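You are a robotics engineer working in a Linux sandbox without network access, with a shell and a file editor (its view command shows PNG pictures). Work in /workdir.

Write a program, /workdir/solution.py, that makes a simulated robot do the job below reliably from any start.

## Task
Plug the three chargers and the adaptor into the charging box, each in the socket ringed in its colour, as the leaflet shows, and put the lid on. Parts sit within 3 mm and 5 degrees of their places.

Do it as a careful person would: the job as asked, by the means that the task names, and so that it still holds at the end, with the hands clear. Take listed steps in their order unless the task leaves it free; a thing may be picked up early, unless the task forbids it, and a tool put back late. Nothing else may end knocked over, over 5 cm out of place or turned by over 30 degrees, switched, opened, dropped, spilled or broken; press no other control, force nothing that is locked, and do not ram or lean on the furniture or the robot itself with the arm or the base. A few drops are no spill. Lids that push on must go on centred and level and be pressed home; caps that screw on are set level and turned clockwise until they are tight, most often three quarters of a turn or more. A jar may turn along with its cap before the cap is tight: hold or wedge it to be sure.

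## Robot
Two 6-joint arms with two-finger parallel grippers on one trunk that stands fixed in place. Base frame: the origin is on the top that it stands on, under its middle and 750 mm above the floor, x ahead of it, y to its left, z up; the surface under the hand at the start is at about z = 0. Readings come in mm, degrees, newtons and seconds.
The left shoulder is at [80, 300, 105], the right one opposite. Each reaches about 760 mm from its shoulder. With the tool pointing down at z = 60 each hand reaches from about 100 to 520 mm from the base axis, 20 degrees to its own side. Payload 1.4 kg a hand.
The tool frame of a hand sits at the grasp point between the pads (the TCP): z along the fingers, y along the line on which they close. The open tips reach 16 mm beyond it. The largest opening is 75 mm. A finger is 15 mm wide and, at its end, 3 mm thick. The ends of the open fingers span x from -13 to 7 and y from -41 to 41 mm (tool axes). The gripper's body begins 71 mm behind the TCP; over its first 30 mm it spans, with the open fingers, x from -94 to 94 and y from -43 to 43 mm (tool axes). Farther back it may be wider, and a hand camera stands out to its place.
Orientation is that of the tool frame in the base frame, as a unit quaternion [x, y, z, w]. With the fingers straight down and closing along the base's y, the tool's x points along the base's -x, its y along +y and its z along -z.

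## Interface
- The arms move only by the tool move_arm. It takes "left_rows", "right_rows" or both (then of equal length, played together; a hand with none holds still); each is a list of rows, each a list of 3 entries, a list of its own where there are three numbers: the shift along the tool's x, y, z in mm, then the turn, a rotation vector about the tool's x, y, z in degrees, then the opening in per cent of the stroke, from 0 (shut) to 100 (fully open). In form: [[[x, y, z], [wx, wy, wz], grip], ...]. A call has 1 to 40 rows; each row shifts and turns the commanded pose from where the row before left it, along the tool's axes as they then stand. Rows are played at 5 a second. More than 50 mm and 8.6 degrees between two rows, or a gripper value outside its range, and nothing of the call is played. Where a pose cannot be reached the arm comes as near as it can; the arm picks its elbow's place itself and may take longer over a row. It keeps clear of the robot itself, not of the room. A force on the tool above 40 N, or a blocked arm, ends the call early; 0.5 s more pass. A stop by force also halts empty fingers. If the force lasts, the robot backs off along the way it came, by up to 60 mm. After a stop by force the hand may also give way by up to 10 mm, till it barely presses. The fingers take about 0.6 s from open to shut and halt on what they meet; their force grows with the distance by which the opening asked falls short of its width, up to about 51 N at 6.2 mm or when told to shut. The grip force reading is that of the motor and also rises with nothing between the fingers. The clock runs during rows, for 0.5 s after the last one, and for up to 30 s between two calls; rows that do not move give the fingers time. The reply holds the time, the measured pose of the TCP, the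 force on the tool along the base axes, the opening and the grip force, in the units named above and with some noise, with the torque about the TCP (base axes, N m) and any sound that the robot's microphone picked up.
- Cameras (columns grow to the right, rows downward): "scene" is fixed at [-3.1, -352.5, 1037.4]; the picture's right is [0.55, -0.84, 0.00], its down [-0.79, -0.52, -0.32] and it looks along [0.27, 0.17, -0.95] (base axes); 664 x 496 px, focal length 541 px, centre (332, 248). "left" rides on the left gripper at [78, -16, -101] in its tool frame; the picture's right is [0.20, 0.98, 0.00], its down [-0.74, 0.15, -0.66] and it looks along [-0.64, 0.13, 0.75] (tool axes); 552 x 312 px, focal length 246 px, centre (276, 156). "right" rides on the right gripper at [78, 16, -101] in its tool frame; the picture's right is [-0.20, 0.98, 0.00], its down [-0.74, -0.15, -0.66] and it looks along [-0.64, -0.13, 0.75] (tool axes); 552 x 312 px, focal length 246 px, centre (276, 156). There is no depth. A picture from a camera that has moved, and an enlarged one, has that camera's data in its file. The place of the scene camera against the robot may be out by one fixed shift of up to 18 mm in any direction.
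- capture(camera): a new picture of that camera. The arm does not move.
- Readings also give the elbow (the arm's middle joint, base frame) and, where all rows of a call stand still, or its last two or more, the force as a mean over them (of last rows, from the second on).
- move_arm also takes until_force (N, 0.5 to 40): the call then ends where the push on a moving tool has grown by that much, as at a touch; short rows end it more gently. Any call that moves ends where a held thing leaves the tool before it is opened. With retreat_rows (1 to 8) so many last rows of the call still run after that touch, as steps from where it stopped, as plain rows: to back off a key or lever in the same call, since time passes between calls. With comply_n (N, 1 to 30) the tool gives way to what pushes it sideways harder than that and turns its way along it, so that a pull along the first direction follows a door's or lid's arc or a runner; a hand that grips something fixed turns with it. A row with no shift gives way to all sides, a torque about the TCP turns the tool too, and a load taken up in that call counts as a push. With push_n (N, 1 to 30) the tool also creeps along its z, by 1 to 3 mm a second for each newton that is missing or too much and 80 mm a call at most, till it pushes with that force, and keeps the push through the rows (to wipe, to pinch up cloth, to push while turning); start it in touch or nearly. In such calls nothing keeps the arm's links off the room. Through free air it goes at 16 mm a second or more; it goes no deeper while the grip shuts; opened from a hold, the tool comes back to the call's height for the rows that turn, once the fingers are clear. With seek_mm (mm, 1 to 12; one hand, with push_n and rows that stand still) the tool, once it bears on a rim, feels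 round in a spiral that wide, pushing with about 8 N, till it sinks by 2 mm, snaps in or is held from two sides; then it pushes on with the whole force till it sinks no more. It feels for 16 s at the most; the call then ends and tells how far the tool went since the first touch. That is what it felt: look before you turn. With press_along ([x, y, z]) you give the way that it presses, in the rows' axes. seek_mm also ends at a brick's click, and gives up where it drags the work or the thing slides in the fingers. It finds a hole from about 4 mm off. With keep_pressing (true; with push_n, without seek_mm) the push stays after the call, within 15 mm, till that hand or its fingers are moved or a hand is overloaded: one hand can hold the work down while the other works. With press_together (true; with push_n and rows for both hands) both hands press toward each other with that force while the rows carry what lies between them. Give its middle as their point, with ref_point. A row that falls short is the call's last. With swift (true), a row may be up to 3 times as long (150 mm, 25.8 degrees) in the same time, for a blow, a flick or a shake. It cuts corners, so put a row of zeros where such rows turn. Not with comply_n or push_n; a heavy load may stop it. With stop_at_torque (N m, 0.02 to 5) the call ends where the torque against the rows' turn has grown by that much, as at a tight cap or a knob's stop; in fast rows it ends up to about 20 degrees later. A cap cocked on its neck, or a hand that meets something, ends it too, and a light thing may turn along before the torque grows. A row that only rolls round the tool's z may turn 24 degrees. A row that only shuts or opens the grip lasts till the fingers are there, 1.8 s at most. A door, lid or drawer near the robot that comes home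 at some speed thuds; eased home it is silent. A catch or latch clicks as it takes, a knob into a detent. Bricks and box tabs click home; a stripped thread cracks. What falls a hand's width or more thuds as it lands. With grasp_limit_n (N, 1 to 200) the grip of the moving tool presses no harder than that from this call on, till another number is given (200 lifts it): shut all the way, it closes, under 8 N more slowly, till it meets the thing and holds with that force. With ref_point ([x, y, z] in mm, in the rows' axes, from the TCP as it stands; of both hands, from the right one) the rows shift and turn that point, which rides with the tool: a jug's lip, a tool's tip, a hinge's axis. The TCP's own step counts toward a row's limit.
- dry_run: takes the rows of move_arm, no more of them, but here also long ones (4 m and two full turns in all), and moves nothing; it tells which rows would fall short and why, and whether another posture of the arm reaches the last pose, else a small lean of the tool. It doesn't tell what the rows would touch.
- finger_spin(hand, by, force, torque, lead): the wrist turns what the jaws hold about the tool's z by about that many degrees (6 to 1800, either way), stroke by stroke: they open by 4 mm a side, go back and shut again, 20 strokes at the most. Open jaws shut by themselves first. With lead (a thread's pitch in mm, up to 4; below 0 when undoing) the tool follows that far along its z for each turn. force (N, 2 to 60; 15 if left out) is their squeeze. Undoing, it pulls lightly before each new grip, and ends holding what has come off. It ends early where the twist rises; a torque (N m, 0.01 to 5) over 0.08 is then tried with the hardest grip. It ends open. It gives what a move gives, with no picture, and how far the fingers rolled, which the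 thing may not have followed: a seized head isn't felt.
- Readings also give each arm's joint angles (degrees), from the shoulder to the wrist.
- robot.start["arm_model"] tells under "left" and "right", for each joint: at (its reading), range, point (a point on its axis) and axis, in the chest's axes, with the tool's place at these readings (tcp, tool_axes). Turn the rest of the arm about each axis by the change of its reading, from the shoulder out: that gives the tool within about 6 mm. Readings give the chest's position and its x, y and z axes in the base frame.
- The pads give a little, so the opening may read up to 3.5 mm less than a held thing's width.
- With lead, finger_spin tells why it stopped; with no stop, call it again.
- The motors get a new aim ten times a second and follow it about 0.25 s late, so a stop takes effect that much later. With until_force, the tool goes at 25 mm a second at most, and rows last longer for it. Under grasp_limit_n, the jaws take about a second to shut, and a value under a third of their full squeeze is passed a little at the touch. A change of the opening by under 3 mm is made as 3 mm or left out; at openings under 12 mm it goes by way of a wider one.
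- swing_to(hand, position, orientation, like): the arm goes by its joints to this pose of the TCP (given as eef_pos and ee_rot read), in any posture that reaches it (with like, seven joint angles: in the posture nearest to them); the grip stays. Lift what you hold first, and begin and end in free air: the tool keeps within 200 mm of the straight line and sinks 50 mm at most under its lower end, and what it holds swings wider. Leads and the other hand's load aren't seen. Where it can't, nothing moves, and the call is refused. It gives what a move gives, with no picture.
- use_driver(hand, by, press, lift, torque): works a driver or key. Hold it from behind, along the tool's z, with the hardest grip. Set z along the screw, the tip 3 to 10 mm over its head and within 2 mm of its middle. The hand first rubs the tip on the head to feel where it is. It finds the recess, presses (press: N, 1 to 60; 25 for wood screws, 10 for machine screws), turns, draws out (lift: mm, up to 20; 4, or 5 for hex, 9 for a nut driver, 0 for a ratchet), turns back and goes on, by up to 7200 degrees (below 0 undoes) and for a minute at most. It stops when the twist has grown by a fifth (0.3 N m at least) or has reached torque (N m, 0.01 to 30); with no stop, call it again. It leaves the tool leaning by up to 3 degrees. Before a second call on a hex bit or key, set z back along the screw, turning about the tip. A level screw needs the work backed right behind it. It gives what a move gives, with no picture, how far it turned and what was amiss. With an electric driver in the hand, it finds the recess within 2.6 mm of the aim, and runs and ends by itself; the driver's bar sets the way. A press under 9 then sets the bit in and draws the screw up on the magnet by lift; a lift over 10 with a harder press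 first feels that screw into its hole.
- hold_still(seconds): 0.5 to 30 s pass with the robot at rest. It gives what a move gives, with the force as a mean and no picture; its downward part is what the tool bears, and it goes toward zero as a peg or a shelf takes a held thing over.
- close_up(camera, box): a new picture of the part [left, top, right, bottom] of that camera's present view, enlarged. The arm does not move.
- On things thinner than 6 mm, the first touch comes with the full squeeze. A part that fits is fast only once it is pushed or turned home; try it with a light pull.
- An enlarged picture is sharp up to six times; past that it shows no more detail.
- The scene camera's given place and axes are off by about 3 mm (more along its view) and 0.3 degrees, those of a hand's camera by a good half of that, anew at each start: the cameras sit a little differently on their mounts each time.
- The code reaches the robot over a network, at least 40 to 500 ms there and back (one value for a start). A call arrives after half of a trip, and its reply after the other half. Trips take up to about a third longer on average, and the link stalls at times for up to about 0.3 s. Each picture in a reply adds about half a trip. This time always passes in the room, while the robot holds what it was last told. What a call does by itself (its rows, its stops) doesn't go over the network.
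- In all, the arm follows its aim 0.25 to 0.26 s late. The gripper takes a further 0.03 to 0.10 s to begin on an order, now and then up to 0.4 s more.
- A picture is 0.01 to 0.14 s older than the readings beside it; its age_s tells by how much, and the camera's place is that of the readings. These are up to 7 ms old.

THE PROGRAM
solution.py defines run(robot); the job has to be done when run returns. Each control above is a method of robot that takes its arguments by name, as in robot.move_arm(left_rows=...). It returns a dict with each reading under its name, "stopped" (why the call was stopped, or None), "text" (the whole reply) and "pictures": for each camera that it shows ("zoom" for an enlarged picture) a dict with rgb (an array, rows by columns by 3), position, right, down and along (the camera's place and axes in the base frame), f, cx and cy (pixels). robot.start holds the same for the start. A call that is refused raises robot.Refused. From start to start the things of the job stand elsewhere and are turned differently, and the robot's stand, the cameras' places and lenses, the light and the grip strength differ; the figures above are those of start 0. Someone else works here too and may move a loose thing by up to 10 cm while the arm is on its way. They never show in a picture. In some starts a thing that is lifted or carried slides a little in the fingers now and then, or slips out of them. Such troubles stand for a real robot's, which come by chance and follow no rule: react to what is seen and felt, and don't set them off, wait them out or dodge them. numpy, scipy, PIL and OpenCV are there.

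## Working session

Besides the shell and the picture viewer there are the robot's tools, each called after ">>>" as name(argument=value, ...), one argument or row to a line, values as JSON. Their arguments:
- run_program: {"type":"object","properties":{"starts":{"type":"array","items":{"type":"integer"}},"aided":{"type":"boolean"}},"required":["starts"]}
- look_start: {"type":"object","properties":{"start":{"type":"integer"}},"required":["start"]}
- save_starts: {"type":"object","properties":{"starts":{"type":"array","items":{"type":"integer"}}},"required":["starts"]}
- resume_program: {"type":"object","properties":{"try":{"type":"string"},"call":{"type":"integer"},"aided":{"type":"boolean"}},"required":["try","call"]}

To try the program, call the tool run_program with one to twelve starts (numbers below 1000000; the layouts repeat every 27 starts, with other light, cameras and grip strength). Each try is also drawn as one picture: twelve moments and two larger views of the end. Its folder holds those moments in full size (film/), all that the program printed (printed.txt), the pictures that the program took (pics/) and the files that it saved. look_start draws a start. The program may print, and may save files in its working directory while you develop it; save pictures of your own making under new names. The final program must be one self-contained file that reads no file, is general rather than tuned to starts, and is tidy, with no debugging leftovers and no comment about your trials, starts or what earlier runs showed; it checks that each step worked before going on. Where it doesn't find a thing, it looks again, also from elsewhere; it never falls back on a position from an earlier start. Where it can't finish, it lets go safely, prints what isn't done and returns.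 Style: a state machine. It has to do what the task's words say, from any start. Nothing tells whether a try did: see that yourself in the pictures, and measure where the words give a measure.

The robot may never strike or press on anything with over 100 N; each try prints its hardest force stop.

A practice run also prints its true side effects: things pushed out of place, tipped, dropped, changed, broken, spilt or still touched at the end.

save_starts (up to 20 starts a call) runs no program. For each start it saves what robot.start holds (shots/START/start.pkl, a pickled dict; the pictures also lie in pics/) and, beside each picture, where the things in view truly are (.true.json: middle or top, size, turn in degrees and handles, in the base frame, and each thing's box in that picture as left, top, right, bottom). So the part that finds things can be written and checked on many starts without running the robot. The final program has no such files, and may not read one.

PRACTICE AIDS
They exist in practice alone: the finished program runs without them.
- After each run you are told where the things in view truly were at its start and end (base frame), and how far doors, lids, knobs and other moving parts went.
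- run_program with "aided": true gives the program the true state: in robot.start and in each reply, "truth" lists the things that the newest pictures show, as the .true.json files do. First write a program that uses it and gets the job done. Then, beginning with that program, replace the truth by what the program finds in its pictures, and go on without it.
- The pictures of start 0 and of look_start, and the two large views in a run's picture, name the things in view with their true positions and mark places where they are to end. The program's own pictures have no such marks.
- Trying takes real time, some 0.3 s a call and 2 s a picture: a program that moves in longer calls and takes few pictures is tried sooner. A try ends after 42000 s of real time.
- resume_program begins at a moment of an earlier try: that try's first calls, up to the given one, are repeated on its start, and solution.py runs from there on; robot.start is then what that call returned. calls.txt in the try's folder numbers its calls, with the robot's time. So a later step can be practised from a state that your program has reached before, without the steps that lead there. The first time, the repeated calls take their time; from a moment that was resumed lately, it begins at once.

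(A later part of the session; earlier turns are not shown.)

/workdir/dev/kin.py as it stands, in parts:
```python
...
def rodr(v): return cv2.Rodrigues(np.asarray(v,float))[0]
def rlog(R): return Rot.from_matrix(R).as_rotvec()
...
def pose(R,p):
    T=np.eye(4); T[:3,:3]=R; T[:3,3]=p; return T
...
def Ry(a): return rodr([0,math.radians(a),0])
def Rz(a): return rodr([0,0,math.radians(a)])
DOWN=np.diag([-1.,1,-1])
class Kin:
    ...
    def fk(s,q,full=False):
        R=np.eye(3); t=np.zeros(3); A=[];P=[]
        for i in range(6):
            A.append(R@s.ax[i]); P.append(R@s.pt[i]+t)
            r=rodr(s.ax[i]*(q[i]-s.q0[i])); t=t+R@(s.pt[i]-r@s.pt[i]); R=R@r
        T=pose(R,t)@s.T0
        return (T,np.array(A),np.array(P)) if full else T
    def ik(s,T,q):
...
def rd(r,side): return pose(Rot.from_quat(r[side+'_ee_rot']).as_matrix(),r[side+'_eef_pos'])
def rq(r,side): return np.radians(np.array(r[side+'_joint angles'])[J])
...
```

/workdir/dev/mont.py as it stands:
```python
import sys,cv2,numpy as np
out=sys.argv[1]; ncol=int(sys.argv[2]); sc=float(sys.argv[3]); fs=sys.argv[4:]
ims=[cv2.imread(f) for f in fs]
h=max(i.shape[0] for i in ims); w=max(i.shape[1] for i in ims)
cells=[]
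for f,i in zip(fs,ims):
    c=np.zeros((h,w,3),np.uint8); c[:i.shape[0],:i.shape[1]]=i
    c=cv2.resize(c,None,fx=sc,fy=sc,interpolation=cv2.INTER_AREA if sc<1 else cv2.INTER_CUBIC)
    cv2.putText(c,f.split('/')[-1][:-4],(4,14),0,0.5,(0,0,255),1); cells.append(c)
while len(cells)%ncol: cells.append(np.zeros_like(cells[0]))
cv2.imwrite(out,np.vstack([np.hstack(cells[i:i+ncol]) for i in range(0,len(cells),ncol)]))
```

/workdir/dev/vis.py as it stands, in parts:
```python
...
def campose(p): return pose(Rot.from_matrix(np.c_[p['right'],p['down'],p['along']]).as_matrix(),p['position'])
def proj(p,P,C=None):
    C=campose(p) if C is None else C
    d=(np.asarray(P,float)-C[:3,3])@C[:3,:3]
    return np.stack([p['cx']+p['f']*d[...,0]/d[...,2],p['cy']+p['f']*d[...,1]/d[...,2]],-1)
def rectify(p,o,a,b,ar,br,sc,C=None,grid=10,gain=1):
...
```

View /workdir/view/a.png

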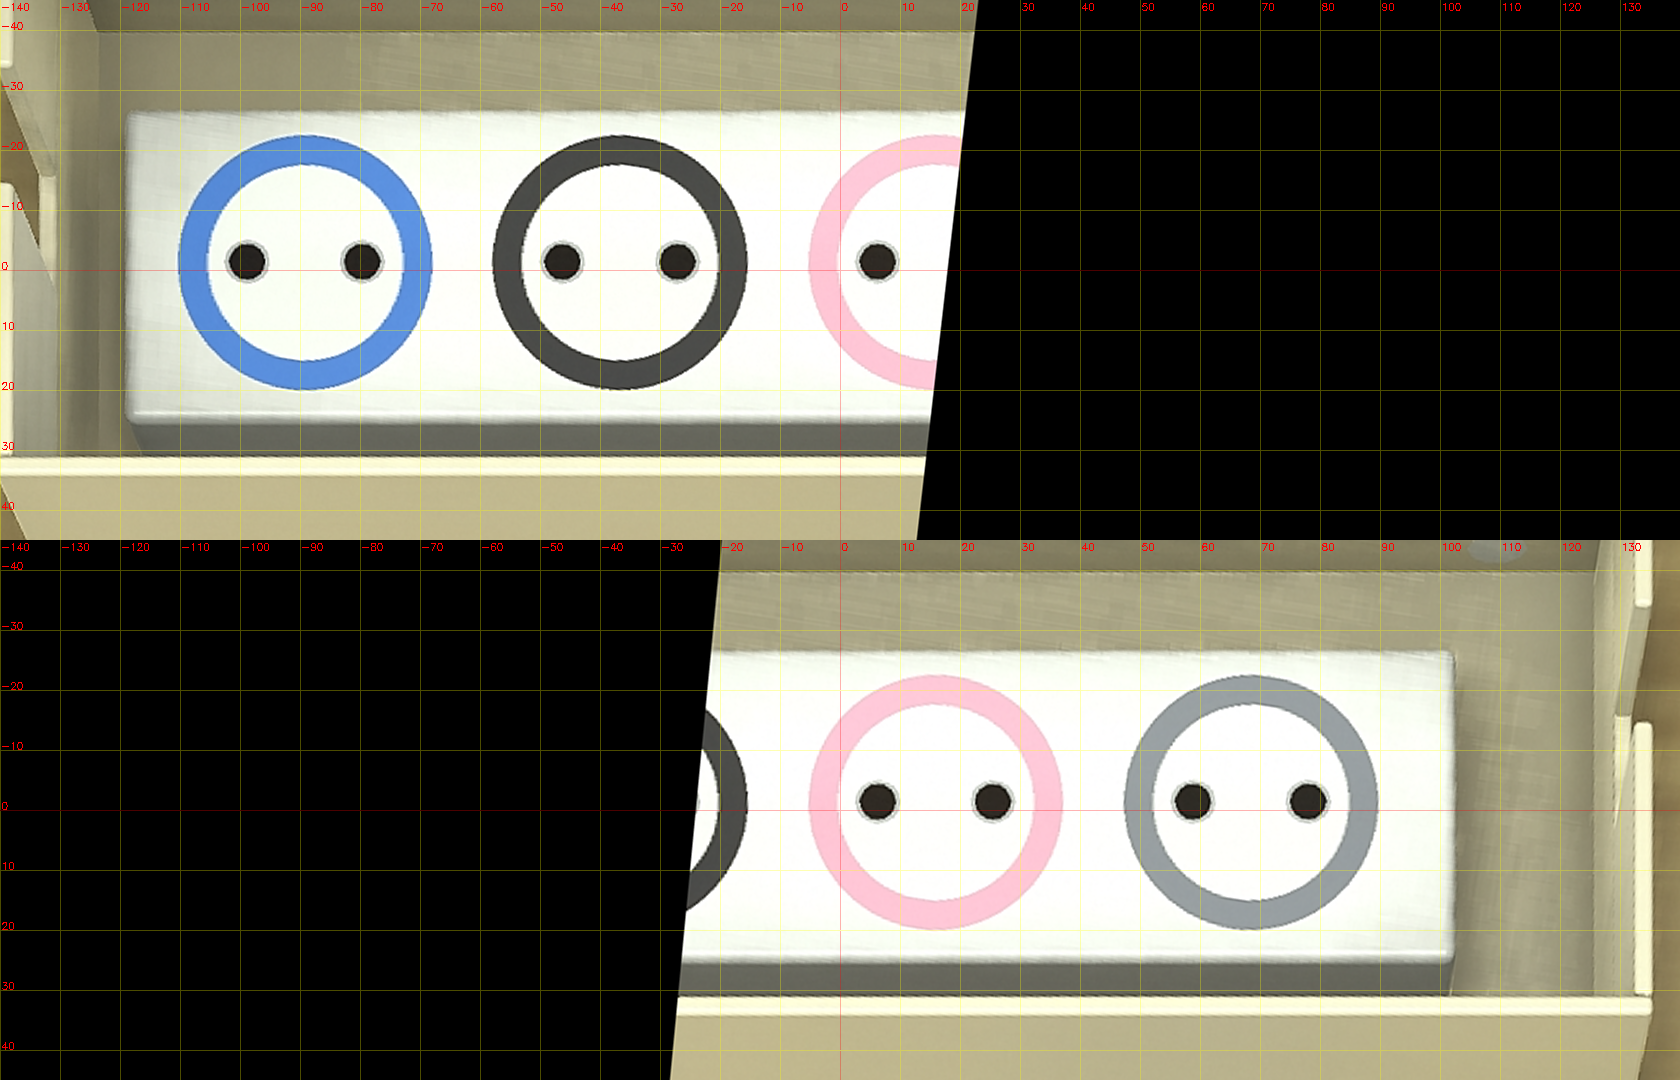

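```bash
cd /workdir
cat > dev/boxfit.py <<'E'
from vis import *
SY=[88,36,-16,-68]; ZS=33
def box_edges(zs=ZS,dy=0,pitch=52,ro=21,ri=16.2,rh=3,rim=True):
    P=[];N=[];S=[]
    for k in range(4):
        y=88+dy-k*pitch
        for c,r,n,s in [(0,ro,48,1),(0,ri,40,-1),(9.5,rh,10,1),(-9.5,rh,10,1)]:
            a=np.linspace(0,2*np.pi,n,endpoint=False); d=np.c_[np.cos(a),np.sin(a),0*a]
            P.append(d*r+[0,y+c,zs]); N.append(d); S+= [s]*n
    if rim:
      for sx in (-1,1):
        for x in (55,):
            t=np.linspace(-125,125,40); P.append(np.c_[0*t+sx*x,t,0*t+82]); N.append(np.tile([sx,0,0],(40,1))); S+=[-1]*40
        t=np.r_[np.linspace(-50,-16,8),np.linspace(16,50,8)]; P.append(np.c_[t,0*t+sx*130,0*t+82]); N.append(np.tile([0,sx,0],(16,1))); S+=[-1]*16
    return np.vstack(P),np.vstack(N),np.array(S)
def sample(img,uv): 
    uv=(uv-0.5).astype(np.float32); return cv2.remap(img,uv[...,0],uv[...,1],cv2.INTER_LINEAR,borderMode=cv2.BORDER_REPLICATE)
def search(p,g,C,P,N,S,L):
    u=proj(p,P,C); Tn=np.cross(N,[0,0,1]); t=proj(p,P+.1*Tn,C)-u; n=np.c_[-t[:,1],t[:,0]]; n/=np.linalg.norm(n,axis=1)[:,None]
    n*=np.sign(((proj(p,P+.1*N,C)-u)*n).sum(1))[:,None]
    o=np.arange(-L-.5,L+.51,.25); v=sample(g,u[:,None]+o[None,:,None]*n[:,None])
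    d=(v[:,4:]-v[:,:-4])*S[:,None]; o=o[2:-2]
    k=np.clip((d*np.exp(-.5*(o/L)**2)).argmax(1),1,len(o)-2); i=np.arange(len(k))
    a,b,c=d[i,k-1],d[i,k],d[i,k+1]; off=o[k]+.25*np.clip((a-c)/(2*(a-2*b+c)-1e-9),-1,1)
    h,w=g.shape; ok=(b>5)&(u[:,0]>3)&(u[:,0]<w-3)&(u[:,1]>3)&(u[:,1]<h-3)
    return u+off[:,None]*n,n,ok
def move(C,x,piv): 
    R=rodr(x[3:]); return pose(R,piv+x[:3]-R@piv)@C
def fit(p,C,B,model,Ls=(8,6,4,3,2,2,1.5,1.5)):
    g=cv2.GaussianBlur(p['rgb'].astype(np.float32).min(2),(0,0),.7); P,N,S=model; P=P+B
    for L in Ls:
        e,n,ok=search(p,g,C,P,N,S,L)
        for it in range(4):
            f=lambda x:((proj(p,P,move(C,x,B))-e)*n).sum(1)
            r=f(np.zeros(6)); Jm=np.array([(f(np.eye(6)[i]*1e-4)-r)/1e-4 for i in range(6)]).T
            w=ok/(1+(r/(L/4))**2)**2
            x=-np.linalg.solve(Jm.T@(Jm*w[:,None])+np.diag([.01]*3+[100]*3),Jm.T@(w*r)); C=move(C,x,B)
    return C,(ok&(np.abs(r)<.6)),r,(e,n)
def coarse(p,C,B):
    im=rectify(p,B+[0,0,ZS],[0,1,0],[1,0,0],(-190,190),(-90,90),1,C,grid=0).astype(np.float32); best=(-1,)
    for sc in (.88,.94,1,1.06,1.12):
        for a in range(-8,9,2):
            Y,X=np.meshgrid(np.arange(-130,130.),np.arange(-45,45.)); c,s=np.cos(np.radians(a)),np.sin(np.radians(a)); y=(c*Y+s*X)/sc; x=(-s*Y+c*X)/sc
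            t=np.full(y.shape+(3,),230,np.float32)
            for yy,col in zip(SY,[(220,140,85),(60,60,60),(200,180,235),(155,148,140)]):
                r=np.hypot(x,y-yy); t[(r>16.2)&(r<21)]=col; t[np.hypot(x,np.abs(y-yy)-9.5)<3]=30
            hp=lambda i:cv2.GaussianBlur(i,(0,0),1.5)-cv2.GaussianBlur(i,(0,0),5)
            m=cv2.matchTemplate(np.clip(hp(im),-25,25),hp(t),cv2.TM_CCORR); _,v,_,l=cv2.minMaxLoc(m); v/=sc
            if v>best[0]: best=(v,sc,a,l)
    v,sc,a,l=best; c,s=np.cos(np.radians(a)),np.sin(np.radians(a))
    P=np.array([[x,y,ZS] for x in (-25,25) for y in (-90,0,110)],float)
    Q=np.c_[sc*(s*P[:,1]+c*P[:,0])+l[1]-45,sc*(c*P[:,1]-s*P[:,0])+l[0]-60,P[:,2]]
    U=proj(p,Q+B,C)
    from scipy.optimize import least_squares
    r=least_squares(lambda x:np.r_[(proj(p,P+B,move(C,x,C[:3,3]))-U).ravel(),x[:3]/10,x[3:]/.06],np.zeros(6))
    return move(C,r.x,C[:3,3])
if __name__=='__main__':
    log=pickle.load(open('runs/006_start4/log.pkl','rb')); B=np.array([270,80,0.]); M=box_edges(); out=[]
    for e in log:
        if e[0] not in('left','right'): continue
        side,r,p,Tc=e; C0=campose(p); C,ok,res,_=fit(p,coarse(p,C0,B),B,M)
        T=rd(r,side); Tt=C@np.linalg.inv(C0)@T
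        out.append((side,r,p,Tc,C,ok.sum()))
        print(side[0],ok.sum(),np.degrees(rq(r,side)).round(0),'tcp',(Tt[:3,3]-T[:3,3]).round(1),'rot',np.degrees(rlog(Tt[:3,:3]@T[:3,:3].T)).round(1),'cmd',(T[:3,3]-Tc[:3,3]).round(1))
    pickle.dump(out,open('dev/cal4.pkl','wb'))
E
python3 dev/boxfit.py | sed 's/  */ /g'
```

```text
r 493 [ 71. 11. 87. 69. 118. -57.] tcp [-9.7 10. 6.3] rot [ 2.8 -0.7 -0.4] cmd [-0. -1. -0.4]
r 447 [ 79. 34. 64. 86. 125. -32.] tcp [-11.7 11.7 0.9] rot [ 2.9 -0.4 -0.6] cmd [ 0.1 -1.7 0.6]
r 423 [ 45. 1. 113. 47. 63. 107.] tcp [-8. 10. 10.2] rot [ 1.7 -2.5 -0.4] cmd [ 0.2 0.6 -1.8]
r 376 [49. 6. 97. 65. 76. 93.] tcp [-6.1 10.7 8.4] rot [ 2.3 -2.3 -0.6] cmd [-0.3 -1.4 0.4]
r 445 [ 56. 13. 94. 55. 76. 116.] tcp [-6.7 10.3 9.7] rot [ 2.9 -2. -0.5] cmd [-0.5 -1.8 1.4]
r 398 [56. 31. 61. 81. 76. 60.] tcp [-6.5 11.1 4.4] rot [ 2.7 -1.7 -0.5] cmd [-0. -1.5 1.5]
r 378 [ 79. 19. 85. 63. 118. -39.] tcp [-11.6 11. 5.2] rot [ 2.5 -0.1 -0.7] cmd [ 0.7 2.1 -2.8]
r 473 [ 77. 21. 75. 82. 123. -44.] tcp [-12.9 11.8 3.6] rot [ 3. -0.4 -0.3] cmd [-2.4 -0.3 0.3]
r 397 [ 50. 16. 85. 55. 63. 103.] tcp [-7.3 8.4 9.4] rot [ 2.6 -1.7 -0.2] cmd [-0.1 0.9 -4.9]
r 428 [52. 21. 75. 80. 75. 93.] tcp [-5.7 11.3 6. ] rot [ 2.6 -2.1 -0.5] cmd [ 0.2 -1.1 0.9]
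r 314 [59. 37. 54. 80. 77. 83.] tcp [-6.8 10.6 6.1] rot [ 3.1 -1.6 -0.4] cmd [-0.4 -2.1 4. ]
r 416 [55. 22. 77. 73. 83. 91.] tcp [-8.4 13.8 5.3] rot [ 2.3 -2. -0.3] cmd [-0.3 2.3 -2.2]
r 472 [ 55. 21. 68. 84. 78. 110.] tcp [-6.5 12.1 7.1] rot [ 2.9 -1.8 -0.2] cmd [ 0.6 -0.2 -4.8]
r 467 [ 75. 25. 74. 80. 121. -23.] tcp [-11.4 10.9 2.5] rot [ 2.9 -0.4 -0.7] cmd [0.4 0.4 2.7]
r 469 [ 68. 12. 82. 71. 107. -46.] tcp [-10.3 12.2 6.7] rot [ 2.6 -0.7 -0.3] cmd [-0.3 1.4 0.1]
r 436 [ 60. 26. 74. 64. 77. 108.] tcp [-9.1 11.3 9.6] rot [ 3.2 -1.5 0. ] cmd [-1.5 -1.4 1.9]
r 437 [ 57. 15. 90. 57. 78. 105.] tcp [-8.9 11.9 8.6] rot [ 2.8 -1.8 -0.2] cmd [-1.2 2.6 -2.1]
r 396 [ 49. 16. 86. 70. 72. 106.] tcp [-6.6 11.1 7.6] rot [ 2.4 -2.3 -0.3] cmd [-0.6 -1.2 -3.1]
r 441 [ 47. 0. 97. 64. 69. 113.] tcp [-6.2 10. 10.5] rot [ 2.2 -2. -0.3] cmd [-0.2 1.1 0.2]
r 438 [ 48. 13. 91. 58. 70. 107.] tcp [-5.8 9.4 8.8] rot [ 2.2 -2.6 -0.7] cmd [-0.9 -3.5 -0.6]
r 456 [ 73. 17. 90. 67. 121. -41.] tcp [-5.7 10. 3.9] rot [ 3.1 1.8 -0.4] cmd [ 0.1 -1.3 -0.6]
r 405 [ 71. 22. 84. 58. 115. -53.] tcp [-10.8 10.5 6.3] rot [ 2.7 -0.8 -0.1] cmd [-2.1 -3. 1.1]
r 430 [ 43. 2. 109. 47. 64. 82.] tcp [-8. 9.6 10. ] rot [ 1.4 -2.4 -0.6] cmd [ 0.6 0.6 -1.5]
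r 457 [ 65. 25. 67. 82. 98. -34.] tcp [-8.3 11.6 4. ] rot [ 2.6 -1.2 -0.5] cmd [-0.5 -0.8 1. ]
l 396 [ 73. -1. 109. 70. 117. -57.] tcp [-3.1 3.9 -9.2] rot [-0.1 1.9 1.4] cmd [ 0.1 -0.9 -1.1]
l 479 [ 67. -15. 120. 71. 116. -45.] tcp [-3.7 1.7 -4.8] rot [0.1 2.6 1. ] cmd [ 0.9 -1. 0.9]
l 450 [ 63. 8. 95. 81. 114. -10.] tcp [-2.4 2.1 -6.3] rot [-0.7 2.1 1.4] cmd [-0.6 1.2 0.7]
l 306 [ 7. -24. 132. 58. 59. 105.] tcp [-4.6 0.1 3.2] rot [-1.5 -0.1 0.4] cmd [0.8 0.5 0.1]
l 388 [ 26. -31. 130. 56. 74. 113.] tcp [-5.8 1.1 -1.6] rot [-0.9 0.9 0.3] cmd [-2.2 1. -3.3]
l 437 [ 28. -10. 114. 66. 68. 118.] tcp [-2.9 3.3 1.2] rot [-1.6 1.6 0.8] cmd [-0.5 2.7 -1.1]
l 449 [ 66. 5. 97. 85. 114. -34.] tcp [-3.3 1.8 -7.5] rot [-0.5 1.7 1.8] cmd [-0.8 0.9 -0.8]
l 425 [37. 7. 89. 76. 67. 92.] tcp [-2.2 4.1 2. ] rot [-1.4 2.1 0.6] cmd [-3. 1.8 -1.3]
l 428 [ 26. -10. 111. 62. 62. 114.] tcp [-3.7 3. 1.4] rot [-1.6 1.7 0.2] cmd [ 1.1 -0.6 0.5]
l 427 [ 51. 1. 97. 87. 104. -4.] tcp [-2.1 0.1 -2.1] rot [-0.7 2.2 2.1] cmd [-0.9 0.8 -0.9]
l 383 [ 62. 14. 87. 83. 109. -35.] tcp [-3.4 3. -7.6] rot [-1. 1.1 1.7] cmd [-2. 3.2 0.4]
l 429 [ 61. -6. 103. 72. 109. -65.] tcp [-3.5 -0. -5.8] rot [-0.1 2.3 0.6] cmd [ 0.1 -0.1 0.3]
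l 480 [ 46. -2. 93. 83. 93. -55.] tcp [-3.5 -1.1 -2.1] rot [-0.7 1.7 0.9] cmd [-0.3 0.4 -0.2]
l 454 [32. 3. 96. 78. 67. 95.] tcp [-2.3 3. 2.3] rot [-1.6 1.8 0.8] cmd [-1.2 0.3 2. ]
l 466 [ 50. 2. 89. 85. 97. -56.] tcp [-3.1 0. -3.8] rot [-0.7 1.9 1.3] cmd [ 0.3 -0. -3.9]
l 501 [ 54. -11. 111. 70. 105. -54.] tcp [-3.1 1. -4.3] rot [-0.5 2.1 1. ] cmd [ 0.8 -1.6 0.9]
l 456 [ 30. -16. 115. 68. 70. 101.] tcp [-4.5 2.1 0.1] rot [-1.4 1.4 0.5] cmd [ 0.6 -0.1 -0.4]
l 320 [ 32. 5. 97. 80. 81. 112.] tcp [-2.2 3. 1.4] rot [-1.8 1.6 1.4] cmd [-1.1 1.2 1.6]
l 401 [ 32. 2. 101. 79. 76. 23.] tcp [0.2 2.3 0.3] rot [-1.4 1.7 1.5] cmd [ 1.3 0.9 -0.4]
l 427 [ 45. -7. 110. 63. 83. 85.] tcp [-2.6 6.3 -0.1] rot [-1.6 2.4 0.4] cmd [ 0.5 -0.7 0.1]
l 365 [ 61. 22. 84. 84. 115. -31.] tcp [-3. 3.4 -7.8] rot [-0.9 0.8 1.9] cmd [-0.8 0.9 0.8]
l 449 [ 61. -6. 109. 62. 118. -67.] tcp [-0.6 2. -8.3] rot [-0.5 2.8 0.5] cmd [-0. -1.5 0.1]
l 360 [ 59. 1. 100. 72. 104. -46.] tcp [-4.1 0.1 -4.5] rot [0.2 1.9 0.9] cmd [-0.5 1.1 0.2]
l 485 [ 40. -1. 100. 71. 68. 93.] tcp [-3.2 4.8 1.6] rot [-1.5 2.1 0.4] cmd [-1. 0.2 -3.4]
```

```bash
cd /workdir; cat > dev/calfit.py <<'E'
from vis import *
from scipy.optimize import least_squares
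s=pickle.load(open('shots/4/start.pkl','rb')); D=pickle.load(open('dev/cal4.pkl','rb'))
def grav(k,q):
    T,A,P=k.fk(q,True)
    ms=[(1.4,(P[1]+P[2])/2,1),(1.0,(P[2]+P[3])/2,2),(.45,(P[3]+P[4])/2,3),(.4,(P[4]+P[5])/2,4),(.8,(T@[-42,0,-90,1])[:3],5)]
    return np.array([sum(A[j]@np.cross((c-P[j])/1000,[0,0,-9.81*m]) for m,c,l in ms if l>=j) for j in range(6)])
for side in ['right','left']:
    k=Kin(s,side); d=[e for e in D if e[0]==side]
    Q=[rq(e[1],side) for e in d]; G=np.array([grav(k,q) for q in Q]); print(side,'grav',G.mean(0),G.std(0))
    Qc=[k.ik(e[3],q) for e,q in zip(d,Q)]; E=np.array([np.degrees(c-q) if c is not None else 0*q for c,q in zip(Qc,Q)]); print('cmd-read',E.mean(0),E.std(0))
    def res(x,mask):
        x=x*mask; R=[]
        for e,q,g,ee in zip(d,Q,G,E):
            dq=np.radians(x[:6]+x[12:18]*g+x[18:24]*np.tanh(g/.05)); 
            T=rd(e[1],side); X=np.linalg.inv(T)@campose(e[2])
            C=pose(np.eye(3),x[24:27])@k.fk(q+dq)@np.linalg.inv(k.fk(q))@T@X@pose(rodr(np.radians(x[9:12])),x[6:9])
            Tt=e[4]@np.linalg.inv(X); Tp=C@np.linalg.inv(X)
            R.append(np.r_[Tt[:3,3]-Tp[:3,3],np.degrees(rlog(Tt[:3,:3]@Tp[:3,:3].T))])
        return np.array(R)
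    for nm,idx in [('off',range(12)),('off+box',list(range(12))+[24,25,26]),('+grav',list(range(18))),('+lash',range(24))]:
        m=np.zeros(27); m[list(idx)]=1; sg=np.r_[[2]*6,[1.5]*3,[.2]*3,[1]*6,[.5]*6,[3]*3]
        r=least_squares(lambda x:np.r_[(res(x,m)/[.5,.5,.5,.2,.2,.2]).ravel(),x/sg],np.zeros(27),loss='soft_l1')
        R=res(r.x,m); print(nm,'mad',1.48*np.median(np.abs(R),0),'\n    ',r.x[m>0])
E
python3 dev/calfit.py
```

```text
right grav [0.   8.38 5.76 0.48 0.01 0.  ] [0.   1.23 0.21 0.2  0.25 0.  ]
cmd-read [ 0.02  0.07 -0.1  -0.04  0.08 -0.02] [0.17 0.5  0.43 0.27 0.34 0.28]
off mad [1.53 1.06 1.07 0.27 0.27 0.24] 
     [ 1.89 -0.73  0.76 -2.82  0.52  1.45 -0.83  2.46 -4.07  0.4   0.36  1.03]
off+box mad [1.32 0.7  0.34 0.18 0.17 0.25] 
     [ -0.39   0.48  -0.17  -3.31  -0.05  -0.08  -0.64  -0.39  -1.39   0.02   0.17   0.19 -16.6    1.03   5.62]
+grav mad [1.46 1.   0.66 0.39 0.28 0.24] 
     [ 1.92 -1.99  2.23 -2.79  0.6   1.61 -0.82  2.07 -3.14  0.57  0.33  0.84 -0.    0.13 -0.27  0.3   0.85  0.06]
+lash mad [1.46 0.98 0.63 0.39 0.31 0.27] 
     [ 1.92 -1.88  2.11 -2.93  0.58  1.61 -0.93  2.09 -3.3   0.63  0.3   0.8  -0.    0.13 -0.27  0.35  0.62  0.03  0.   -0.09  0.09  0.11  0.14  0.17]
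left grav [ 0.    5.19  5.62  0.32 -0.01  0.  ] [0.   1.49 0.24 0.24 0.24 0.  ]
cmd-read [ 0.03  0.03 -0.06 -0.04 -0.04  0.06] [0.22 0.45 0.47 0.23 0.42 0.26]
off mad [0.85 0.95 0.87 0.38 0.26 0.31] 
     [-0.96 -0.38  0.95 -0.01 -2.25  0.17  0.97  2.34  0.66  0.12  0.09  0.02]
off+box mad [0.77 0.95 1.15 0.38 0.25 0.32] 
     [-0.97  0.02  0.81 -0.27 -2.24  0.17  1.07  1.45  1.83  0.13  0.09  0.01 -1.52  1.49  2.39]
+grav mad [0.83 0.97 1.4  0.32 0.22 0.28] 
     [-0.99 -0.67  2.72 -0.05 -2.24  0.11  0.76  1.72  1.64  0.32  0.16  0.07 -0.    0.05 -0.37  1.04  0.93  0.13]
+lash mad [0.83 0.89 1.35 0.33 0.25 0.25] 
     [-1.   -0.6   2.58 -0.09 -2.24  0.06  0.79  1.77  1.41  0.37  0.21  0.09 -0.    0.04 -0.36  1.04  0.36  0.08 -0.   -0.04  0.1   0.03  0.21  0.73]
```

```bash
cd /workdir
cat > dev/exp2.py <<'E'
def run(robot):
    s=robot.start; K={a:Kin(s,a) for a in ['left','right']}; last=[s]; log=[]
    def go(side,T):
        q=K[side].ik(T,rq(last[0],side))
        if q is None: print('no ik',side,T[:3,3]); return False
        like=np.zeros(7); like[J]=np.degrees(q)
        try: r=robot.swing_to(hand=side,position=T[:3,3].tolist(),orientation=Rot.from_matrix(T[:3,:3]).as_quat().tolist(),like=like.tolist())
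        except robot.Refused as e: print('refused',e); return False
        last[0]=r; return True
    def zoom(cam,name,P,half,p=None):
        p=p or s['pictures']['scene']; d=np.array(P)-p['position']; u=p['cx']+p['f']*d@p['right']/(d@p['along']); v=p['cy']+p['f']*d@p['down']/(d@p['along']); h=half*p['f']/(d@p['along'])
        r=robot.close_up(camera=cam,box=[max(0,int(u-h*1.33)),max(0,int(v-h)),int(u+h*1.33),int(v+h)]); z=r['pictures']['zoom']
        log.append((name,last[0],z)); cv2.imwrite(name+'.png',z['rgb'][:,:,::-1])
    th={t['name']:t for t in s['truth']}
    L=np.array(th['charging box lid']['centre']); H=np.array(th['charger holder']['centre'])
    zoom('scene','s_lid',L,130); zoom('scene','s_handle',L,50)
    go('left',pose(Ry(-20)@DOWN,[300,300,170]))
    for nm,z in [('a',120),('b',62)]:
      if go('left',pose(Rz(-60)@Ry(-58)@DOWN,[L[0]-100,L[1]+100,z])):
        p=robot.capture(camera='left')['pictures']['left']; log.append(('l_full'+nm,last[0],p)); cv2.imwrite('l_full'+nm+'.png',p['rgb'][:,:,::-1])
    zoom('left','l_side',[L[0]-120,L[1]+50,8],30,p)
    go('left',pose(Rz(-60)@Ry(-58)@DOWN,[L[0]-100,L[1]+100,150]))
    go('right',pose(Ry(-20)@DOWN,[H[0]-20,H[1],150]))
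    for nm,T in [('a',pose(DOWN,[H[0]-60,H[1],90])),('b',pose(Ry(-35)@DOWN,[H[0]-120,H[1]-16,70]))]:
      if go('right',T):
        p=robot.capture(camera='right')['pictures']['right']; log.append(('h_full'+nm,last[0],p)); cv2.imwrite('h_full'+nm+'.png',p['rgb'][:,:,::-1])
        zoom('right','h_end'+nm,[H[0]-135,H[1],14],35,p)
    pickle.dump(log,open('log.pkl','wb'))
E
cat dev/kin.py dev/exp2.py > solution.py
python3 - <<'E'
import sys; sys.path.insert(0,'dev')
from vis import *
D=pickle.load(open('dev/cal4.pkl','rb'))
np.set_printoptions(precision=4)
for side in ['left','right']:
    X=np.array([np.linalg.inv(rd(e[1],side))@campose(e[2]) for e in D if e[0]==side]); print(side,X.mean(0)[:3].T.ravel(),X.std(0)[:3,3])
E
```

```text
left [   0.2021    0.9794   -0.0003   -0.7385    0.1522   -0.6568   -0.6432    0.133     0.7541   77.5009  -16.0657 -100.7295] [0.3958 0.7928 0.1933]
right [ -0.203    0.9792   0.      -0.7385  -0.153   -0.6567  -0.643   -0.1333   0.7542  77.1581  15.9913 -99.9752] [0.795  0.4755 0.1908]
```

>>> run_program(
  starts=[3],
  aided=true,
)

```text
start 3: the program crashed; ended at 2 s after 3 calls; force stops 0; side effects: none; picture: runs/007_start3/film.png
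truly, at the start (base frame, mm): blue charger middle [430.0, 115.0, 13.0], turned 88.0 degrees; black charger middle [242.0, -283.0, 17.0], turned -171.0 degrees; pink charger middle [127.0, 18.0, 14.0], turned 114.0 degrees; grey adaptor middle [160.0, -203.0, 23.0], turned 24.0 degrees; charging box lid middle [268.0, 319.0, 18.0], turned 12.0 degrees; battery cover middle [350.0, 450.0, 8.0], turned -105.0 degrees; charger holder middle [320.0, -155.0, 14.0], turned -90.0 degrees; charging box cord middle [543.0, -148.0, 21.0]; leaflet middle [590.0, 136.0, 133.0], turned -87.0 degrees; charging box middle [270.0, 80.0, 41.0], turned -90.0 degrees; camera body middle [337.0, 534.0, 18.0], turned -78.0 degrees; charging box plug middle [687.0, -220.0, 160.0], turned -90.0 degrees; leaflet middle [559.0, 690.0, 133.0], turned -90.0 degrees
truly, at the end (base frame, mm): blue charger middle [430.0, 115.0, 13.0], turned 88.0 degrees; black charger middle [242.0, -283.0, 17.0], turned -171.0 degrees; pink charger middle [127.0, 18.0, 14.0], turned 114.0 degrees; grey adaptor middle [160.0, -203.0, 23.0], turned 24.0 degrees; charging box lid middle [268.0, 319.0, 18.0], turned 12.0 degrees; charger holder middle [320.0, -155.0, 14.0], turned -90.0 degrees; battery cover middle [350.0, 450.0, 8.0], turned -105.0 degrees; charging box cord middle [543.0, -148.0, 21.0]; camera battery middle [230.0, 460.0, 14.0], turned -15.0 degrees; charging box middle [270.0, 80.0, 41.0], turned -90.0 degrees; camera body middle [337.0, 534.0, 18.0], turned -78.0 degrees; charging box plug middle [687.0, -220.0, 160.0], turned -90.0 degrees; leaflet middle [590.0, 136.0, 133.0], turned -87.0 degrees
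no ik left [168. 419. 120.]
no ik left [168. 419.  62.]
Traceback (most recent call last):
  File "solution.py", line 64, in run
    zoom('left','l_side',[L[0]-120,L[1]+50,8],30,p)
                                                 ^
UnboundLocalError: cannot access local variable 'p' where it is not associated with a value
```

```bash
cd /workdir; python3 - <<'E'
import re
s=open('dev/exp2.py').read()
a=s.index("    go('left',pose(Ry(-20)"); b=s.index("    go('right',pose(Ry(-20)")
s=s[:a]+"""    go('left',pose(DOWN,[300,500,130]))
    go('right',pose(Rz(80)@Ry(-58)@DOWN,[400,220,200]))
    for nm,z in [('a',120),('b',50)]:
      if go('right',pose(Rz(80)@Ry(-58)@DOWN,[400,220,z])):
        p=robot.capture(camera='right')['pictures']['right']; log.append(('l_full'+nm,last[0],p)); cv2.imwrite('l_full'+nm+'.png',p['rgb'][:,:,::-1])
    zoom('right','l_side',[L[0]+110,L[1]-70,8],25,p)
    go('right',pose(Rz(80)@Ry(-58)@DOWN,[400,220,200]))
"""+s[b:]
open('dev/exp2.py','w').write(s)
import sys; sys.path.insert(0,'dev')
from vis import *
D=pickle.load(open('dev/cal4.pkl','rb'))
for side in ['left','right']:
    A=[];b=[]
    for e in D:
        if e[0]==side: T=rd(e[1],side); A.append(np.c_[T[:3,:3],np.eye(3)]); b.append(e[2]['position']-T[:3,3])
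    A=np.vstack(A); b=np.hstack(b); x=np.linalg.lstsq(A,b)[0]; print(x,(A@x-b).std())
E
cat dev/kin.py dev/exp2.py > solution.py
```

```text
[  77.8   -16.09 -101.41    0.86   -0.52   -0.53] 0.15014560645933034
[  77.74   16.01 -101.32    0.49   -0.55   -1.56] 0.1557515984491697
```

>>> run_program(
  starts=[7],
  aided=true,
)

```text
start 7: the program ran to its end; ended at 10 s after 17 calls; force stops 0; side effects: none; picture: runs/008_start7/film.png
truly, at the start (base frame, mm): blue charger middle [140.0, -28.0, 13.0], turned 34.0 degrees; black charger middle [201.0, -213.0, 17.0], turned 5.0 degrees; pink charger middle [166.0, 163.0, 14.0], turned -25.0 degrees; grey adaptor middle [321.0, -265.0, 20.0], turned 86.0 degrees; charging box lid middle [267.0, 318.0, 18.0], turned -8.0 degrees; battery cover middle [350.0, 450.0, 8.0], turned -105.0 degrees; charger holder middle [320.0, -155.0, 14.0], turned -90.0 degrees; charging box cord middle [543.0, -148.0, 21.0]; leaflet middle [583.0, 110.0, 133.0], turned -90.0 degrees; charging box middle [270.0, 80.0, 41.0], turned -90.0 degrees; camera body middle [337.0, 534.0, 18.0], turned -78.0 degrees; charging box plug middle [687.0, -220.0, 160.0], turned -90.0 degrees; leaflet middle [559.0, 690.0, 133.0], turned -90.0 degrees
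truly, at the end (base frame, mm): blue charger middle [140.0, -28.0, 13.0], turned 34.0 degrees; black charger middle [201.0, -213.0, 17.0], turned 5.0 degrees; pink charger middle [166.0, 163.0, 14.0], turned -25.0 degrees; grey adaptor middle [321.0, -265.0, 20.0], turned 86.0 degrees; charging box lid middle [318.0, 308.0, 18.0], turned -9.0 degrees; camera body middle [337.0, 534.0, 18.0], turned -78.0 degrees; charger holder middle [320.0, -155.0, 14.0], turned -90.0 degrees; battery cover middle [350.0, 450.0, 8.0], turned -105.0 degrees; camera battery middle [230.0, 460.0, 14.0], turned -15.0 degrees; charging box middle [270.0, 80.0, 41.0], turned -90.0 degrees; leaflet middle [559.0, 690.0, 133.0], turned -90.0 degrees; wrist cuff middle [235.0, 840.0, 44.0], turned -82.0 degrees; charging box cord middle [543.0, -148.0, 21.0]; camera bracket middle [356.0, 888.0, 9.0], turned -96.0 degrees; marker block middle [240.0, 935.0, 16.0], turned -100.0 degrees
```

```bash
cd /workdir; R=runs/008_start7; python3 dev/mont.py view/a.png 3 1 $R/[slh]_*.png
```

```text
(no output)
```

View /workdir/view/a.png

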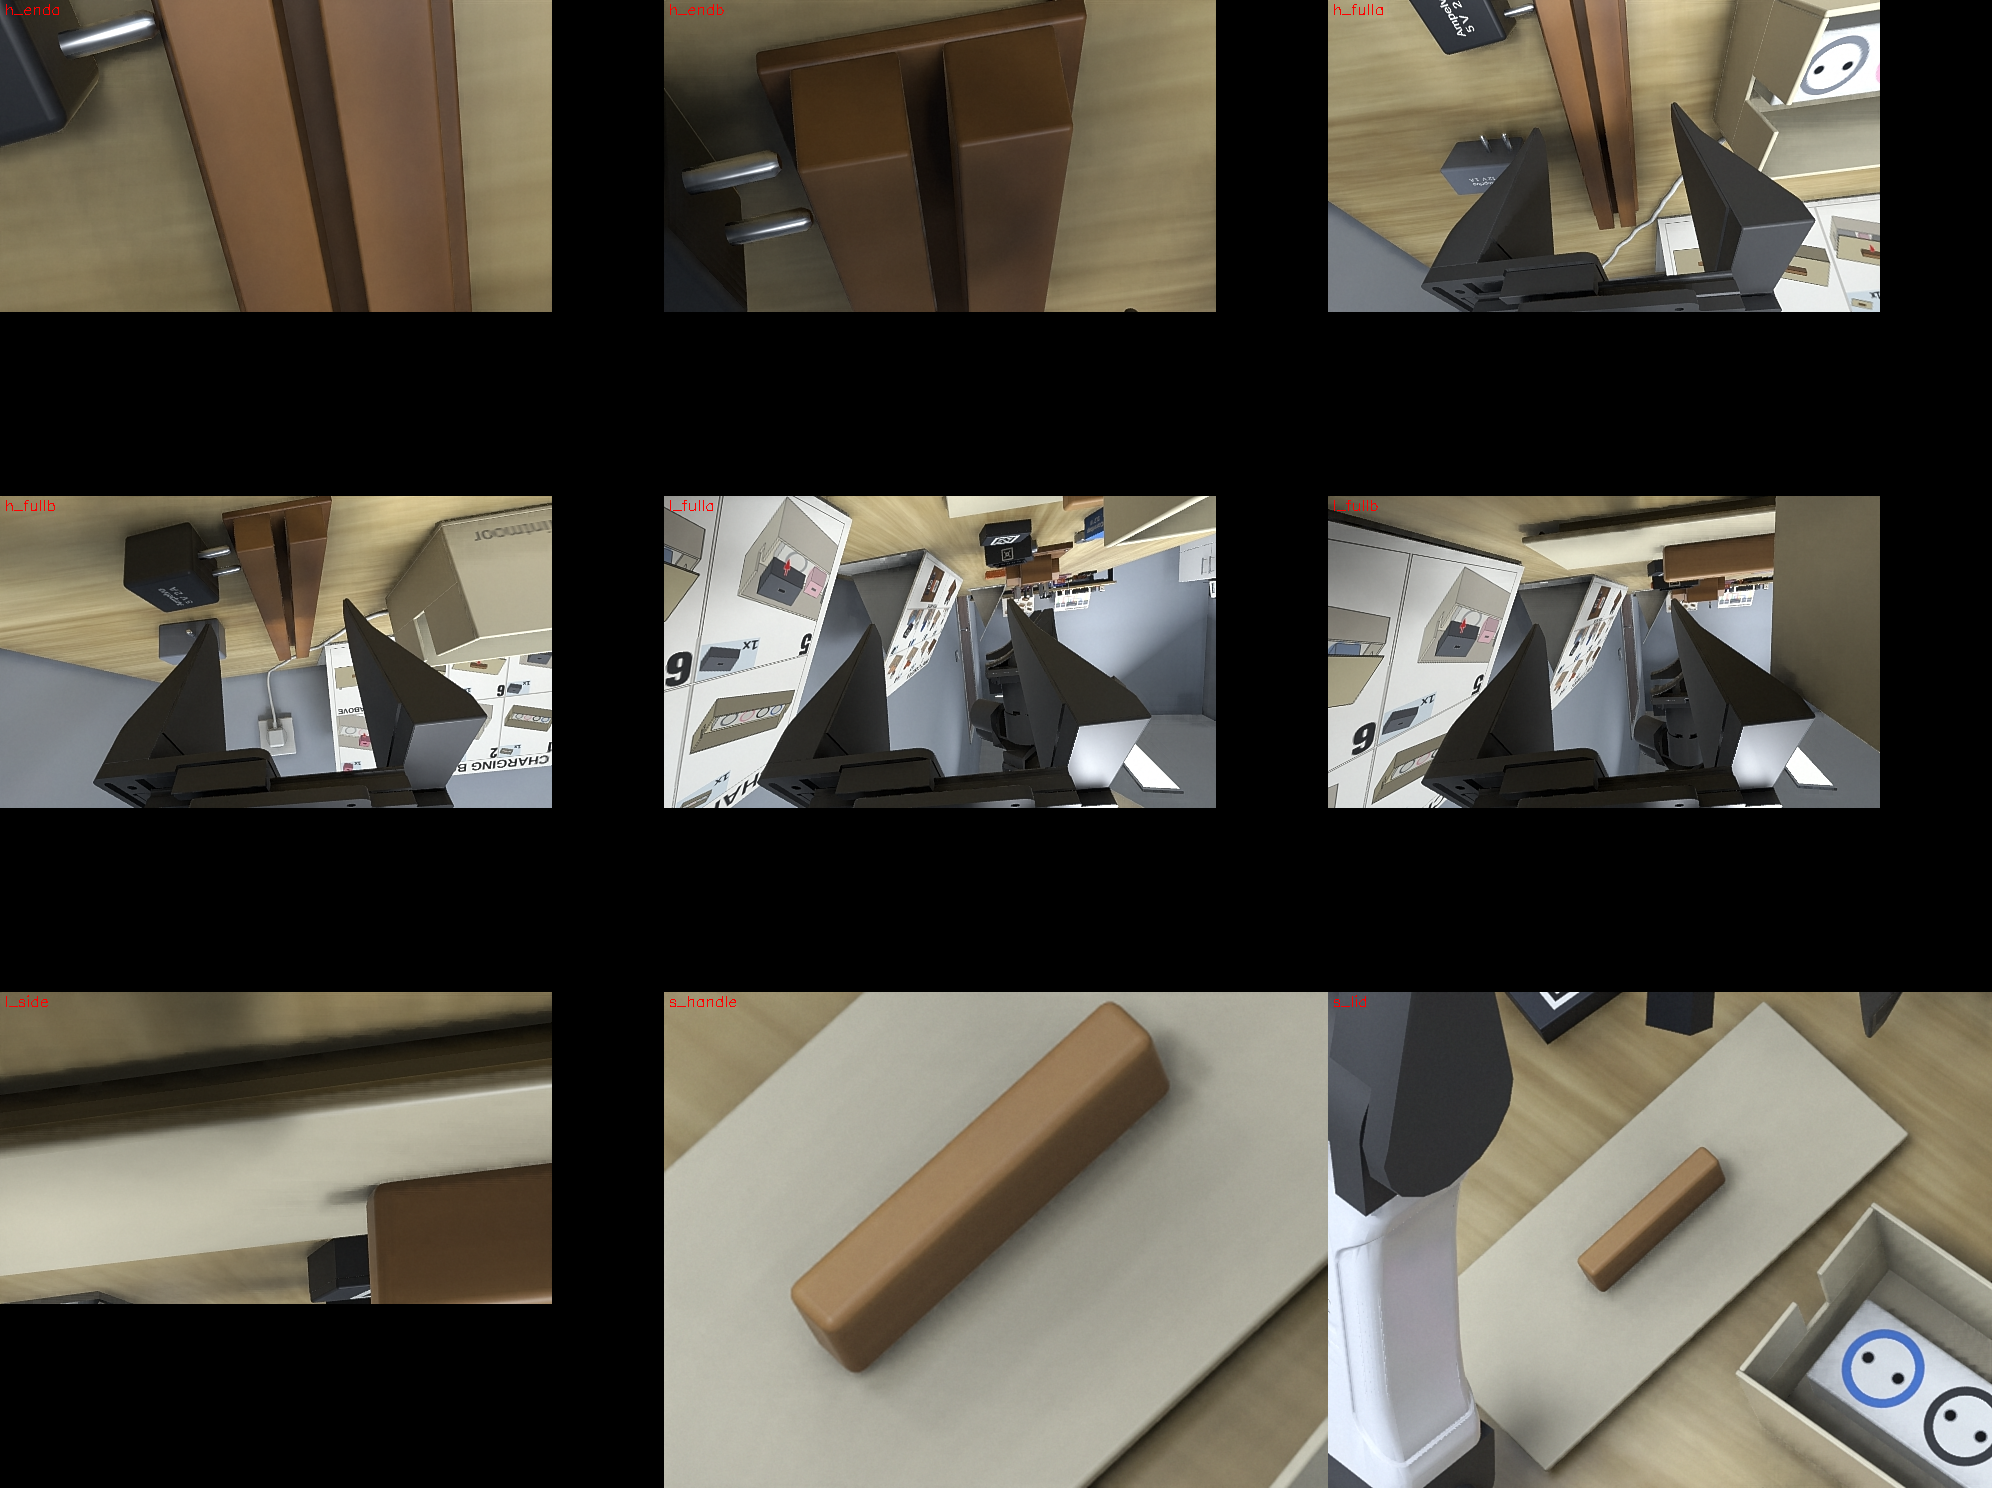

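```bash
cd /workdir; python3 - <<'E'
import sys; sys.path.insert(0,'dev')
from vis import *
rows=[]
for side,pts in [('right',[(210,135),(349,108)]),('left',[(205,108),(344,132)])]:
  for (u,v) in pts:
    row=[]
    for s in range(0,12):
        p=pickle.load(open(f'shots/{s}/start.pkl','rb'))['pictures'][side]; im=p['rgb'][v-16:v+16,u-16:u+16,::-1]
        im=cv2.resize(im,None,fx=4,fy=4,interpolation=cv2.INTER_NEAREST); im[64,:]=(0,0,255); im[:,64]=(0,0,255); row.append(im)
    rows.append(np.hstack(row))
cv2.imwrite('view/a.png',np.vstack(rows))
log={e[0]:e for e in pickle.load(open('runs/008_start7/log.pkl','rb'))}
from scipy.optimize import least_squares
# holder end, hand-picked corners
p=log['h_endb'][2]; C0=campose(p); pf=log['h_fullb'][2]
U=np.array([(93,54),(421,2),(128,70),(235,53),(281,46),(389,27),(136,175),(246,152),(296,146),(409,124)],float)
Uf=np.array([(272,164),(290,163),(296,162),(310,161)],float)
def pts(x):
    hp,ri,ro,L=x[6:]
    return np.array([(-140,-30,hp),(-140,30,hp),(-L,-ro,hp),(-L,-ri,hp),(-L,ri,hp),(-L,ro,hp),(-L,-ro,27),(-L,-ri,27),(-L,ri,27),(-L,ro,27)])+[320,-155,0]
def f(x):
    C=pose(rodr(x[3:6])@C0[:3,:3],C0[:3,3]+x[:3]); return np.r_[(proj(p,pts(x),C)-U).ravel(),x[:3]/8,x[3:6]/.04]
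r=least_squares(f,[0,0,0,0,0,0,4,5,25,135]); print(r.x,r.fun[:20])
p=log['s_handle'][2]; C0=campose(p)
U=np.array([(127,300),(449,8),(488,42),(162,338),(192,381),(506,95)],float)
p2=log['s_lid'][2]; U2=np.array([(435,10),(581,142),(219,478)],float)
def f(x):
    R=Rz(x[2]); a,b,h=x[3:6]; o=np.array([x[0],x[1],0]); C=pose(C0[:3,:3],C0[:3,3]+[0,0,x[6]])
    P=np.array([(-a,b,35),(a,b,35),(a,-b,35),(-a,-b,35),(-a,-b,h),(a,-b,h)])@R.T+o; P2=np.array([(131,56,h),(131,-56,h),(-131,-56,h)])@R.T+o
    return np.r_[(proj(p,P,C)-U).ravel()/3,(proj(p2,P2,C)-U2).ravel()]
r=least_squares(f,[267,318,-8,40,7,10,0]); print(r.x,r.fun)
E
```

```text
[ -7.76  -4.17   8.8   -0.     0.02   0.07   4.55   4.42  24.72 135.35] [ 0.33  1.96 -0.17 -1.91 -0.04  0.97 -1.14  0.09 -0.45 -0.79  0.2  -0.13 -0.06 -3.97  0.84  1.25 -0.24 -0.6   0.66  3.14]
[274.71 329.78  -7.97  44.66   5.43  10.21   6.06] [ 0.05  0.4   0.19 -0.11 -0.58  0.    0.6  -0.51  0.03  0.75  0.33 -0.08  0.47 -0.44 -0.73  0.02 -0.27  0.02]
```

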